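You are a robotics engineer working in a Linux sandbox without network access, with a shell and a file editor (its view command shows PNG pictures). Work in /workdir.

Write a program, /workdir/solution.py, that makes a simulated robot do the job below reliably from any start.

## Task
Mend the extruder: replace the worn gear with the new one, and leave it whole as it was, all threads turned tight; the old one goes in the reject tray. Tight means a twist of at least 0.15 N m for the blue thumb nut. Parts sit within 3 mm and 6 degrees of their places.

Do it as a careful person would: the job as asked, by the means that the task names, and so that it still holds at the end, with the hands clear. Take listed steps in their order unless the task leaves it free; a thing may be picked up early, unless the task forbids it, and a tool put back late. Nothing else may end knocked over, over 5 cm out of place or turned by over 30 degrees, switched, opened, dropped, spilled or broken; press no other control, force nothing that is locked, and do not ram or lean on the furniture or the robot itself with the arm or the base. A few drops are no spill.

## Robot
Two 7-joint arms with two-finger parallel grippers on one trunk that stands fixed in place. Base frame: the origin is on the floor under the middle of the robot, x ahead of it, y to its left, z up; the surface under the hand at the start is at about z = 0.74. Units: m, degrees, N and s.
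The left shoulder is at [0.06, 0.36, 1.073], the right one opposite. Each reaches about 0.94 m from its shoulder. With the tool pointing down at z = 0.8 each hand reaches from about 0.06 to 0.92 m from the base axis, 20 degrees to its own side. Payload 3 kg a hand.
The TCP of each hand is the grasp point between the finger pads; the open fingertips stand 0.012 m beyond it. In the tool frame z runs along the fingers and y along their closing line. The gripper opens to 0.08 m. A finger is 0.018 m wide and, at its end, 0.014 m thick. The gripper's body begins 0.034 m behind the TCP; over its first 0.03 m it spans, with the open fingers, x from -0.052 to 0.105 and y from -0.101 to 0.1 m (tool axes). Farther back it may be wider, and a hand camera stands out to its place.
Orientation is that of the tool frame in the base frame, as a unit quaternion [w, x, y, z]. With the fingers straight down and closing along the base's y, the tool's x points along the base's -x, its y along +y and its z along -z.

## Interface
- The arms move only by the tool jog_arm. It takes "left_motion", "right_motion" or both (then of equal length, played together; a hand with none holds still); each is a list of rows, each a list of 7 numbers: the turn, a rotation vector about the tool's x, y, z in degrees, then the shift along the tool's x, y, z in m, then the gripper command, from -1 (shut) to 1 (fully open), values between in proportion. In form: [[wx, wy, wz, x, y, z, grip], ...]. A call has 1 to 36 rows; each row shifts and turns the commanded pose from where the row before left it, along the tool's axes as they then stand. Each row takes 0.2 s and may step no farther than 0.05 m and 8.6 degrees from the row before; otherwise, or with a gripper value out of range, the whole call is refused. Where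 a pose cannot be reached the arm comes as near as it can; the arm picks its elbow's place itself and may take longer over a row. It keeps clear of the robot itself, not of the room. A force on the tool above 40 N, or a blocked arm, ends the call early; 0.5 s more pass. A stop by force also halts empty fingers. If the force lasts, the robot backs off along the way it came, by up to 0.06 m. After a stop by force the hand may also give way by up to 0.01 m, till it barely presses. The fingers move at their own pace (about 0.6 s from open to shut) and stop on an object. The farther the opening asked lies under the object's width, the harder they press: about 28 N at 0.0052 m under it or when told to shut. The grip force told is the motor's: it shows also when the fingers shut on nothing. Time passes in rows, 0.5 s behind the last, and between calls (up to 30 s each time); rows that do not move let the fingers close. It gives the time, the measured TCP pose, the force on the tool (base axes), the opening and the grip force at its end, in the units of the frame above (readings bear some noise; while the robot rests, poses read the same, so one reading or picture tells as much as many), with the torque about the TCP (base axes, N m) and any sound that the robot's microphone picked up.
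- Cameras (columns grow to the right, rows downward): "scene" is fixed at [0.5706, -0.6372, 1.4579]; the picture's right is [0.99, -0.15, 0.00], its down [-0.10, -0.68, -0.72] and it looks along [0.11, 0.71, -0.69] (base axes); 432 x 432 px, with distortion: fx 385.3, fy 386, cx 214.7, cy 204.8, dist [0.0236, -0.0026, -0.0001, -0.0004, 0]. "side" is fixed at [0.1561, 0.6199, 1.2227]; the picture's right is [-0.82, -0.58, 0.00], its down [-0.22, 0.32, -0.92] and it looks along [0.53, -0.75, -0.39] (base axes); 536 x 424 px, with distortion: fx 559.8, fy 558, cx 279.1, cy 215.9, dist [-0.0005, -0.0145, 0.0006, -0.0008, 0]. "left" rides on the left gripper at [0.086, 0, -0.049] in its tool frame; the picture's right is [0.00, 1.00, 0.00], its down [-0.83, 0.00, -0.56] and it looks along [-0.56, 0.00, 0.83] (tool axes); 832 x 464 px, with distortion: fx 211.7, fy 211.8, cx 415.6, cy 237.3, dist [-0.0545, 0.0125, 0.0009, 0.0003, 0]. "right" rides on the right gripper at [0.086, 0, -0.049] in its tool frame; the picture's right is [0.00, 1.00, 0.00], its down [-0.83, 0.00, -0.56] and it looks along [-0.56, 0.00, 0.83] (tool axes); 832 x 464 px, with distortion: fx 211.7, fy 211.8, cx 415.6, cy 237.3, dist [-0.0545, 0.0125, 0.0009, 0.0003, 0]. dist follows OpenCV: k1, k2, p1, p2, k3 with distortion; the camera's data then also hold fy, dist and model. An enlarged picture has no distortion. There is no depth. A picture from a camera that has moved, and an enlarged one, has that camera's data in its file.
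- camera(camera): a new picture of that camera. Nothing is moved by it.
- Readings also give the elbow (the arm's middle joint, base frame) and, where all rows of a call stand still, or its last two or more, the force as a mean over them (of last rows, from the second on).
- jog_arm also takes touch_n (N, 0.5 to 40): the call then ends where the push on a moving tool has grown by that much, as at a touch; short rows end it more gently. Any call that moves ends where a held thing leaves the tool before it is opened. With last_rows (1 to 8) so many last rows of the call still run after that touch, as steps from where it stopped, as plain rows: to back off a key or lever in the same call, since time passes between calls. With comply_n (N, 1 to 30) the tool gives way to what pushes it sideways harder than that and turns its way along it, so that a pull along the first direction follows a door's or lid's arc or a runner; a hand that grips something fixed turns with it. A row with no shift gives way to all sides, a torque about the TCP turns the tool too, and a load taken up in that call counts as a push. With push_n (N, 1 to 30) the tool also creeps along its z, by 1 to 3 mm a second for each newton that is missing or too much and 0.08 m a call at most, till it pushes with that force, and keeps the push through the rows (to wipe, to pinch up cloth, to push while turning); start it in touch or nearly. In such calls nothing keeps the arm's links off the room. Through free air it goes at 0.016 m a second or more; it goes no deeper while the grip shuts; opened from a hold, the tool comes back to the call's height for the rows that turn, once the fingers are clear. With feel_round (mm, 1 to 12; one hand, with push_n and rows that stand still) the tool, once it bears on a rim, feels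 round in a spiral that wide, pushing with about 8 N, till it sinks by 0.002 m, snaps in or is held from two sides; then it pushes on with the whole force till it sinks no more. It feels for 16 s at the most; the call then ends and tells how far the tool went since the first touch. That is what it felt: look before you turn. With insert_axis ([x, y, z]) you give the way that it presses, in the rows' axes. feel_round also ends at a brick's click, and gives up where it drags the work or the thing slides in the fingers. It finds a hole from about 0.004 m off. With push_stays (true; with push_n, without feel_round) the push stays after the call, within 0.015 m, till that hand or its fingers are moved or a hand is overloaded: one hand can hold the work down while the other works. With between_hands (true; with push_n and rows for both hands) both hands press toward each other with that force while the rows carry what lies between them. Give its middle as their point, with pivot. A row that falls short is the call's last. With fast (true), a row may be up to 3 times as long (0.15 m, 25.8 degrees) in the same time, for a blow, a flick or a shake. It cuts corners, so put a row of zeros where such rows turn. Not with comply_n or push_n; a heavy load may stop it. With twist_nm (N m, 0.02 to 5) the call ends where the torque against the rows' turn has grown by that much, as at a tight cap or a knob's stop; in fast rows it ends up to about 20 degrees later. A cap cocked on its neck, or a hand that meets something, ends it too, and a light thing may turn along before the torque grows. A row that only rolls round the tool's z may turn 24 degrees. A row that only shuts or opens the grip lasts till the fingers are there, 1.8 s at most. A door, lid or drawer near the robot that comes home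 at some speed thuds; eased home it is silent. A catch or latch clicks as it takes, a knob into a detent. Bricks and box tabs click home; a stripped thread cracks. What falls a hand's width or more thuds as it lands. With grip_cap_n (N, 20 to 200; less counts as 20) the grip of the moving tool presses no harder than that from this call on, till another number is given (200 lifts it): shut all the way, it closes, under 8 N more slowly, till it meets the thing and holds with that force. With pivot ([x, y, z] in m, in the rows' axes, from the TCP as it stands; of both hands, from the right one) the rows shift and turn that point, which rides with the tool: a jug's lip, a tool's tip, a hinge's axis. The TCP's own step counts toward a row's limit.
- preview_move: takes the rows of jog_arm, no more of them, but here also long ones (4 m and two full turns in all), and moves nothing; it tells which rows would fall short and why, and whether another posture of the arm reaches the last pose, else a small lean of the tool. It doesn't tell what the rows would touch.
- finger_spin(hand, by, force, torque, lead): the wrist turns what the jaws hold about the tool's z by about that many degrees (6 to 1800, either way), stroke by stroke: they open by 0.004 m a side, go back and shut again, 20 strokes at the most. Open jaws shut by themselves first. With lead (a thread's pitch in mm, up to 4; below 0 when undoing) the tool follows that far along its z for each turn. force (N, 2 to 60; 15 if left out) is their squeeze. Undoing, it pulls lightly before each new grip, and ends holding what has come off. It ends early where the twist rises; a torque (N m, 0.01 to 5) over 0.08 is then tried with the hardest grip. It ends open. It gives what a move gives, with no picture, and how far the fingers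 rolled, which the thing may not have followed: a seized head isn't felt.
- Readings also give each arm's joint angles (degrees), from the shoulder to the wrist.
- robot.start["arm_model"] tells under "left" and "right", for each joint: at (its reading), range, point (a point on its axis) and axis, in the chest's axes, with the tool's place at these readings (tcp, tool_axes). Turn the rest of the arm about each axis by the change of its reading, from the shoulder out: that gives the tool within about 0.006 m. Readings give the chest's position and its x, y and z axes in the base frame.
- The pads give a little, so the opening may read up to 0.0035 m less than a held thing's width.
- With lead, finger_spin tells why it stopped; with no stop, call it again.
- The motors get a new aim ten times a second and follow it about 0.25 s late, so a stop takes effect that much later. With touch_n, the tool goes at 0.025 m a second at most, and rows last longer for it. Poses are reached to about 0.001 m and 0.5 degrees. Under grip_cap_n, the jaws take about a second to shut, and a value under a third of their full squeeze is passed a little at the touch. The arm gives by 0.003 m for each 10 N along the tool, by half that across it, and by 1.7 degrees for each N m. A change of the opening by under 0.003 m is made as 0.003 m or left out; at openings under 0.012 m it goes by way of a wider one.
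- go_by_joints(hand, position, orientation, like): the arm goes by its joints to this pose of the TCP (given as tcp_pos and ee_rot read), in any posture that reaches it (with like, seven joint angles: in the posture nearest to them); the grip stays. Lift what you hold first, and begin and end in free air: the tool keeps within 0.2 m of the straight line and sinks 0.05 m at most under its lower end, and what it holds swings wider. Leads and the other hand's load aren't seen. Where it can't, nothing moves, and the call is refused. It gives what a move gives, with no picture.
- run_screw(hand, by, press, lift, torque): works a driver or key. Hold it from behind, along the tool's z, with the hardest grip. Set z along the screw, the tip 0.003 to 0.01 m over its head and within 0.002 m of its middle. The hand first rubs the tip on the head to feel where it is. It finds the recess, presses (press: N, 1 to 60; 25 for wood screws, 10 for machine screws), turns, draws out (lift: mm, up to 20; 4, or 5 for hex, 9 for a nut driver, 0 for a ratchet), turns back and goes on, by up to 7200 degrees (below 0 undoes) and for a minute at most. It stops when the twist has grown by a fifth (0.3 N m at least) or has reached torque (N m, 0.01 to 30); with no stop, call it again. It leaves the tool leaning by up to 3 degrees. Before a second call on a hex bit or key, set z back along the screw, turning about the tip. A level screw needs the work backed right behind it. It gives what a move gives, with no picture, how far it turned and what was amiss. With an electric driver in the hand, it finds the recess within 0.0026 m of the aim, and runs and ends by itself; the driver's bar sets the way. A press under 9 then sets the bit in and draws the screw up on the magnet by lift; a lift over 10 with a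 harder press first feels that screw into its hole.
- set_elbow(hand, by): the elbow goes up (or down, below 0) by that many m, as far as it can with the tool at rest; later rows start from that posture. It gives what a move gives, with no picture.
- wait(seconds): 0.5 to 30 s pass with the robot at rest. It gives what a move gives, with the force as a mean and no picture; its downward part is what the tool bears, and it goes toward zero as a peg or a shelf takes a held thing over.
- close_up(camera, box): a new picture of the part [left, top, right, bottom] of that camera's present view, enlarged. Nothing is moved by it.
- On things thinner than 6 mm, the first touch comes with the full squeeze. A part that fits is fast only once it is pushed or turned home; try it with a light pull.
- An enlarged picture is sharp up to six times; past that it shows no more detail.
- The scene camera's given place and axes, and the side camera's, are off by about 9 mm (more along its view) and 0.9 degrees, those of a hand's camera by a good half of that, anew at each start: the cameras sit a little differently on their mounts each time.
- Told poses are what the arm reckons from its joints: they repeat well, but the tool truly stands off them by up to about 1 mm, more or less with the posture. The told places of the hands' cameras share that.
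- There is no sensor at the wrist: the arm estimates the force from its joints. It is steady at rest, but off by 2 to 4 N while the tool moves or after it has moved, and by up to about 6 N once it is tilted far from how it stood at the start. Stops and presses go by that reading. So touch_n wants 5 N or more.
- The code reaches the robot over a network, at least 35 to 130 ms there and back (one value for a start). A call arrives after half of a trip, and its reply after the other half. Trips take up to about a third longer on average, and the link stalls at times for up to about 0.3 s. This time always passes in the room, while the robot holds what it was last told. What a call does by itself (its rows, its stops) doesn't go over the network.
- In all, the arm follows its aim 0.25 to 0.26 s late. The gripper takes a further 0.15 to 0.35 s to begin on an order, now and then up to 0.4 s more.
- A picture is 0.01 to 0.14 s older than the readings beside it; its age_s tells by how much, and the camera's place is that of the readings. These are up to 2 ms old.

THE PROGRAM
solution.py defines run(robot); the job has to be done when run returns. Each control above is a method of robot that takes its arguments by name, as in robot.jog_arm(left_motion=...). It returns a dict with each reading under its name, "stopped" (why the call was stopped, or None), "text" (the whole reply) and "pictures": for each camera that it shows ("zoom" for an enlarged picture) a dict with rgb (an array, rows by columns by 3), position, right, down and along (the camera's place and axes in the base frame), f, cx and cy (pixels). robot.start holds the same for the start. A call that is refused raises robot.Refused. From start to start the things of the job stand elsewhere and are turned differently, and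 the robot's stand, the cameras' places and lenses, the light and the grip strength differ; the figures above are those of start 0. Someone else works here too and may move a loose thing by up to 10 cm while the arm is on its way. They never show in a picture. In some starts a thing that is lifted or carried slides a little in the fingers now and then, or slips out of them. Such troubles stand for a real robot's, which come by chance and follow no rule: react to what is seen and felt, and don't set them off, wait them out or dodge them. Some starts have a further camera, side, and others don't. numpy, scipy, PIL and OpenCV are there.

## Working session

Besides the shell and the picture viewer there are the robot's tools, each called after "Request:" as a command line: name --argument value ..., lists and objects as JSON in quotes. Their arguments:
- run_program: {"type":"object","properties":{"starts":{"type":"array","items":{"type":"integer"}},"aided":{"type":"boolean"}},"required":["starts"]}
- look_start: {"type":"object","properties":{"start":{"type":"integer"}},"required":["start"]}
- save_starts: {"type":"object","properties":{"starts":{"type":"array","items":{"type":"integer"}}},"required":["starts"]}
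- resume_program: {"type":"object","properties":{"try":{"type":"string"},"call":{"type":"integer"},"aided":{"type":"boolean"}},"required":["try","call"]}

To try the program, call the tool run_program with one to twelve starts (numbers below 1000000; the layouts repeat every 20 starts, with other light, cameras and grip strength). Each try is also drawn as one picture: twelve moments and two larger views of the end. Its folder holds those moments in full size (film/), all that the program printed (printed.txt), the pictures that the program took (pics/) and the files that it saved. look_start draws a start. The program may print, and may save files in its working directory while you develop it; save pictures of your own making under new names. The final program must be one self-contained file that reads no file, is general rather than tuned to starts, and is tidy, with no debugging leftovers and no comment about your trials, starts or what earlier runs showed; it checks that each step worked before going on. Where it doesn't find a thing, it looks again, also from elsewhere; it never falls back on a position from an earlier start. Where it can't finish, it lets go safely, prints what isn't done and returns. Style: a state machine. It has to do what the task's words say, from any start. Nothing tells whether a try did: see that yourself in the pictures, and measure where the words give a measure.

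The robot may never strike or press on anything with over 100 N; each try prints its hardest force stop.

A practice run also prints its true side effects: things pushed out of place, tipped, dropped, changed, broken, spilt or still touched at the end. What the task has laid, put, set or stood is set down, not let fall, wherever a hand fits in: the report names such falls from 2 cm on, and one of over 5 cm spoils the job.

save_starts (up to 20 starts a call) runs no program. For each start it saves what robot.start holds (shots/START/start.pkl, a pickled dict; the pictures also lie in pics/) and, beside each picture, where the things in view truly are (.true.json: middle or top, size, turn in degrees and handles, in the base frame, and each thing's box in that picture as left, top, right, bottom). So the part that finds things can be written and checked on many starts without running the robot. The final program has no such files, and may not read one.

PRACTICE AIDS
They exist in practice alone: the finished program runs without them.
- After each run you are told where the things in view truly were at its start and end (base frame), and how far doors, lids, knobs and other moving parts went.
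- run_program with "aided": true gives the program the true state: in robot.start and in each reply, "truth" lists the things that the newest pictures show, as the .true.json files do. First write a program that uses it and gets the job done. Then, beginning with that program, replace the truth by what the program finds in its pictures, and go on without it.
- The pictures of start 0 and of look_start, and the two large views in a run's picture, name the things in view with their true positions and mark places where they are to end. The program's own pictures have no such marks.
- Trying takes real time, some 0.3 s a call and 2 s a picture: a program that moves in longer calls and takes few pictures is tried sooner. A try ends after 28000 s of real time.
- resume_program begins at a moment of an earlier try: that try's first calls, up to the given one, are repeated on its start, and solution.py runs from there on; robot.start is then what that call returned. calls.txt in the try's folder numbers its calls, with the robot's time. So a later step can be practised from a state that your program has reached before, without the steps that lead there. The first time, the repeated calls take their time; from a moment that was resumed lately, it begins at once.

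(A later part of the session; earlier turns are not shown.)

View /workdir/my/a.png

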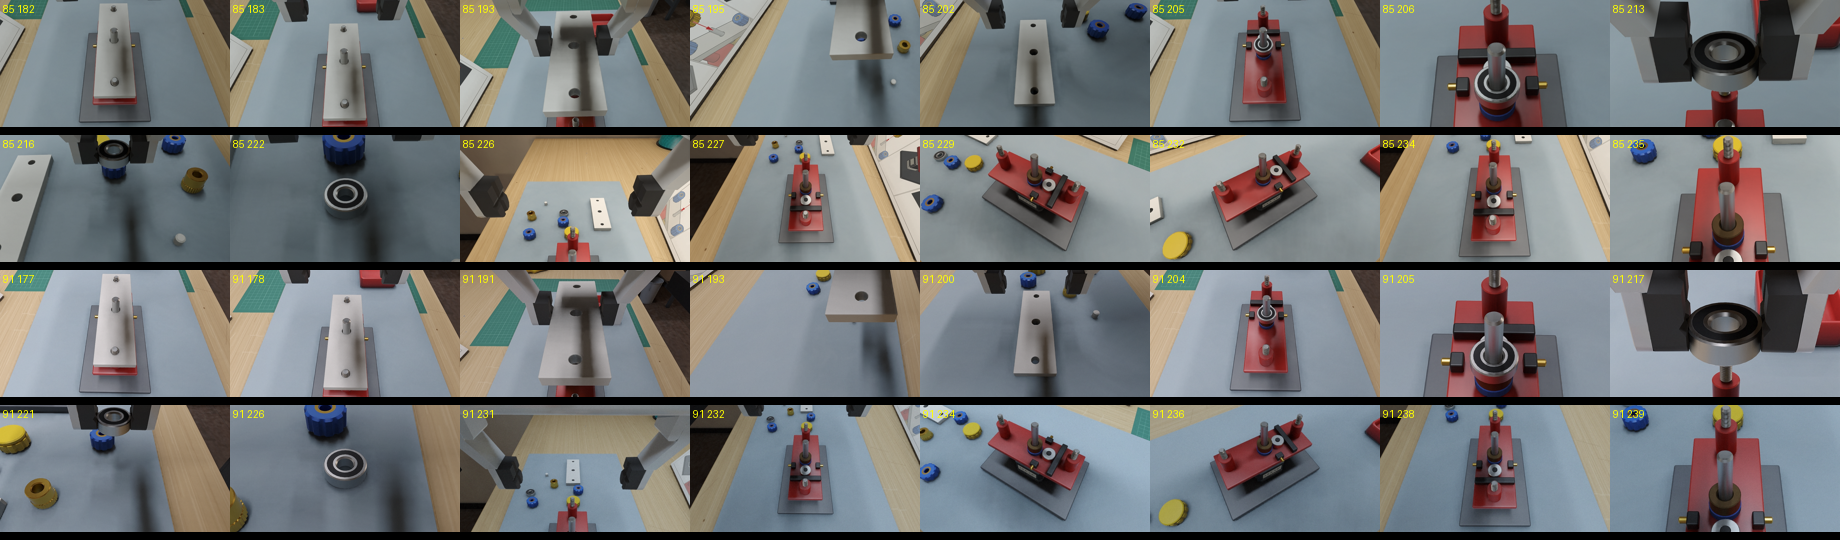

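View /workdir/my/b.png

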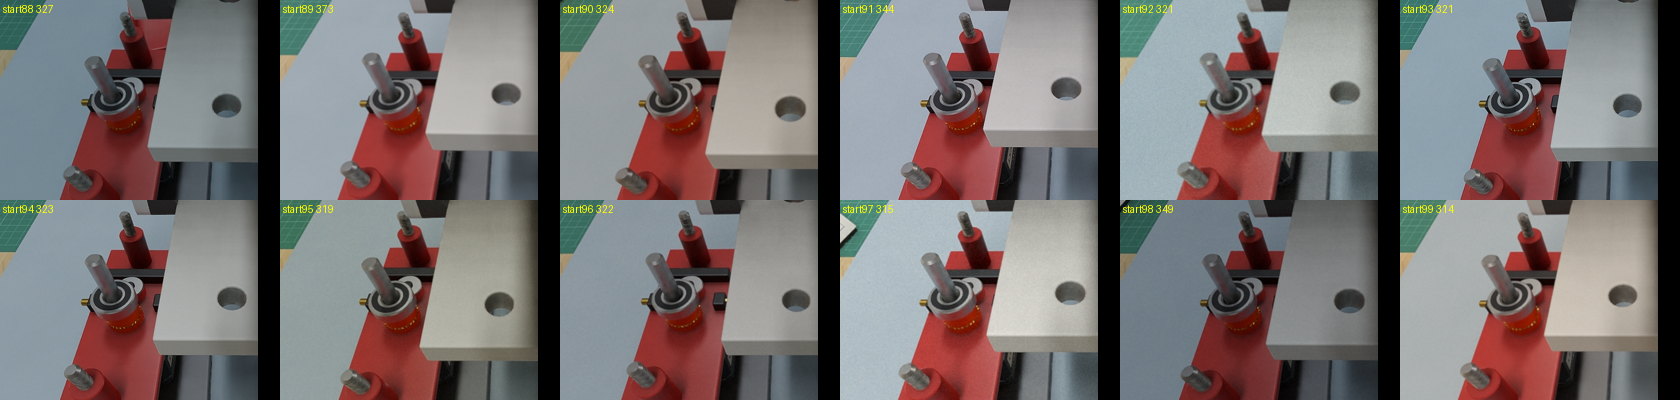

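```bash
cd /workdir && python3 - <<'EOF'
import glob,json,numpy as np
from PIL import Image, ImageDraw
W=Image.new('RGB',(5*330,4*190))
for row,(r,ns) in enumerate([('032_start85',[251,252,255,268,270,273,275,277,281,286]),('033_start91',[239,254,255,258,271,273,277,282])]):
    for k,n in enumerate(ns):
        im=Image.open(f'/workdir/runs/{r}/pics/{n}_zoom.png').convert('RGB').rotate(180); im.thumbnail((330,190))
        x,y=k%5*330,(2*row+k//5)*190
        W.paste(im,(x,y)); ImageDraw.Draw(W).text((x+3,y+3),r[-2:]+' '+str(n),fill=(255,255,0))
W.save('/workdir/my/a.png')
EOF
sed -n 196,232p runs/033_start91/calls.txt | tr '\n' ';' | sed 's/ jog_arm//g'; echo; grep -l "is stuck" runs/*/printed.txt; for r in $(grep -l "is stuck" runs/0[12]*/log.txt); do echo $r; grep -B4 -m1 "is stuck" $r | cut -c1-170; done | head -40
```

```text
196 352.8 s close_up;197 353.0 s close_up;198 357.2 s;199 357.3 s close_up;200 360.1 s;201 360.2 s close_up;202 364.6 s;203 364.7 s close_up;204 365.0 s close_up;205 366.2 s;206 367.7 s;207 370.1 s;208 371.2 s;209 372.2 s;210 373.3 s;211 374.5 s;212 376.7 s;213 377.9 s;214 379.0 s;215 380.8 s;216 382.4 s wait;217 384.0 s;218 384.1 s close_up;219 384.4 s close_up;220 386.2 s;221 386.3 s close_up;222 386.6 s close_up;223 388.0 s;224 389.4 s;225 390.5 s;226 391.5 s;227 392.6 s;228 395.2 s;229 396.2 s;230 397.4 s;231 398.5 s;232 399.7 s;
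runs/014_start12/printed.txt
runs/014_start15/printed.txt
runs/014_start8/printed.txt
runs/014_start9/printed.txt
runs/032_start85/printed.txt
runs/033_start91/printed.txt
runs/014_start12/log.txt
#133 239s close_on/approach/feel l [634.5, 0.4, 839.1] y-89.7 j7 -50.8 F [-1.0, -0.3, -0.7] Mz 0.05 op 0.0502 0.0 
#134 241s close_on/close_on/grip l [634.5, 0.5, 838.9] y-89.7 j7 -50.8 F [-1.0, -0.4, -0.7] Mz 0.05 op 0.0357 31.5 
#135 242s take_off/lift/feel l [634.6, 0.7, 847.1] y-89.8 j7 -51.2 F [-1.9, 0.8, -0.8] Mz 0.13 op 0.0357 31.1  the force on the tool changed by as much as was asked; the 
#136 243s lift/let_go/grip l [634.7, 0.7, 846.8] y-89.8 j7 -51.2 F [-1.7, 0.6, -0.3] Mz 0.08 op 0.0498 0.2 
!! take_off Mishap the cover is stuck
runs/014_start15/log.txt
#131 235s close_on/approach/feel l [583.6, 0.7, 839.4] y-90.6 j7 -54.5 F [-0.1, 1.2, 3.0] Mz 0.07 op 0.05 0.2 
#132 236s close_on/close_on/grip l [583.6, 0.7, 839.5] y-90.6 j7 -54.5 F [0.0, 1.2, 3.0] Mz 0.04 op 0.0353 32.0 
#133 238s take_off/lift/feel l [583.4, 0.5, 847.7] y-90.6 j7 -54.1 F [-0.5, -2.5, 1.5] Mz -0.04 op 0.0356 31.9  the force on the tool changed by as much as was asked; the
#134 239s lift/let_go/grip l [583.1, 0.7, 846.8] y-90.6 j7 -54.1 F [-0.4, 0.4, 1.9] Mz 0.03 op 0.0497 0.1 
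!! take_off Mishap the cover is stuck
runs/014_start8/log.txt
#144 254s close_on/reach/go l [485.5, 102.7, 839.1] y-90.2 j7 -66.8 F [0.0, 0.9, 0.5] Mz -0.17 op 0.0499 0.0 
#145 255s close_on/close_on/grip l [485.0, 103.0, 838.7] y-90.0 j7 -66.7 F [-0.1, 0.5, 0.2] Mz -0.14 op 0.0357 36.9 
#146 257s take_off/lift/feel l [484.9, 103.4, 847.0] y-90.0 j7 -65.4 F [-0.5, 0.5, 0.4] Mz 0.02 op 0.0357 36.8  the force on the tool changed by as much as was asked; the
#147 258s lift/let_go/grip l [484.8, 103.6, 846.9] y-90.0 j7 -66.2 F [-0.4, 0.4, 0.9] Mz 0.09 op 0.0496 0.0 
!! take_off Mishap the cover is stuck
runs/014_start9/log.txt
#135 237s close_on/reach/go l [535.0, 151.0, 838.9] y-90.0 j7 -75.6 F [0.8, 1.2, -1.3] Mz 0.17 op 0.0499 0.1 
#136 239s close_on/close_on/grip l [535.1, 151.0, 838.9] y-90.0 j7 -75.6 F [0.7, 1.3, -1.4] Mz 0.16 op 0.0355 39.3 
#137 240s take_off/lift/feel l [534.7, 151.4, 845.2] y-90.0 j7 -75.0 F [2.0, 1.2, 0.9] Mz 0.05 op 0.0355 39.8  the force on the tool changed by as much as was asked; the 
#138 242s lift/let_go/grip l [534.4, 151.6, 845.2] y-90.0 j7 -75.0 F [1.5, 1.9, 0.7] Mz 0.09 op 0.0495 0.1 
!! take_off Mishap the cover is stuck
```

View /workdir/my/a.png

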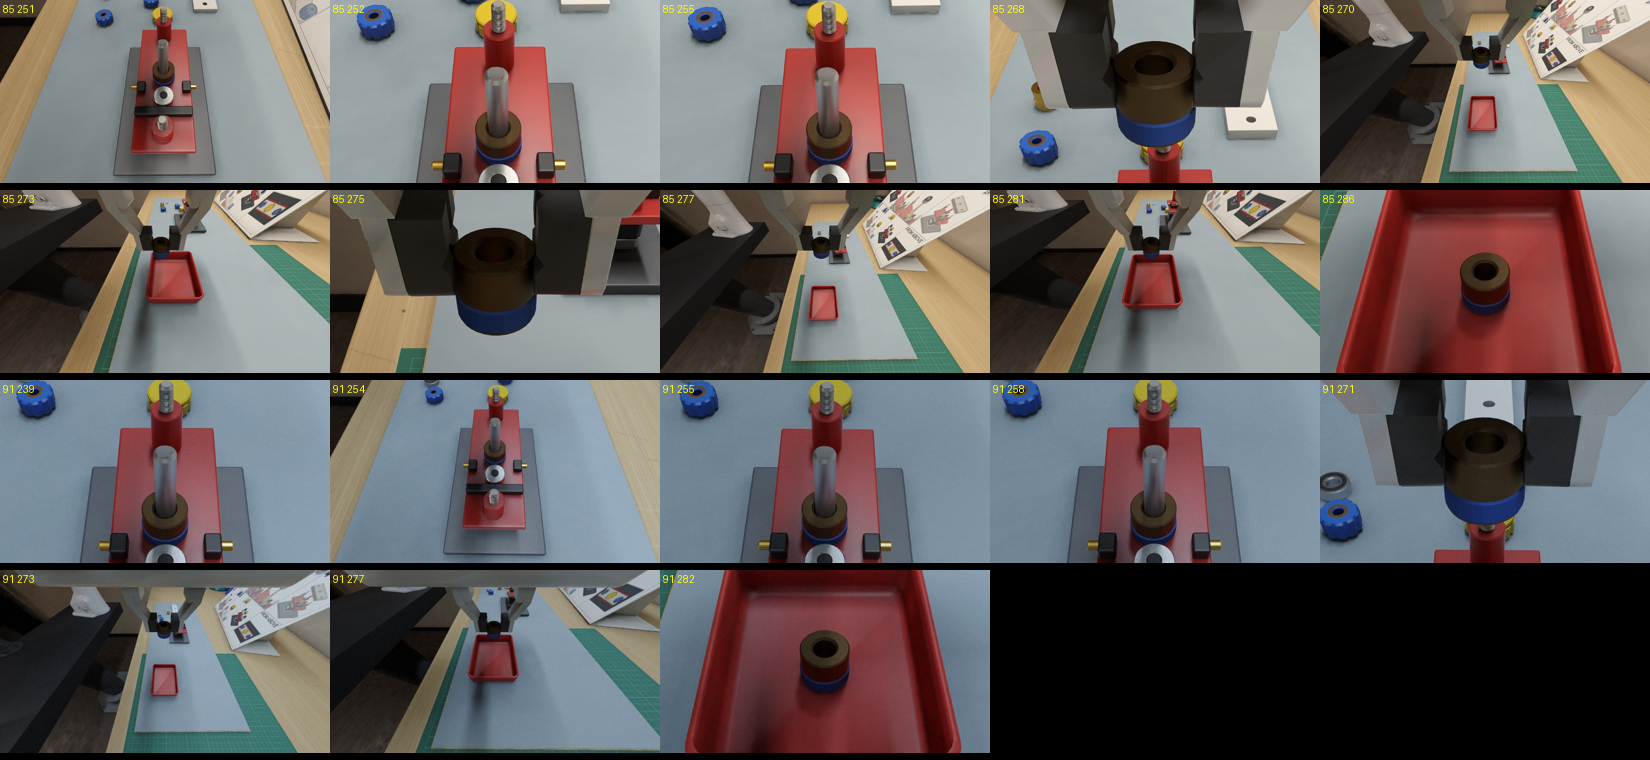

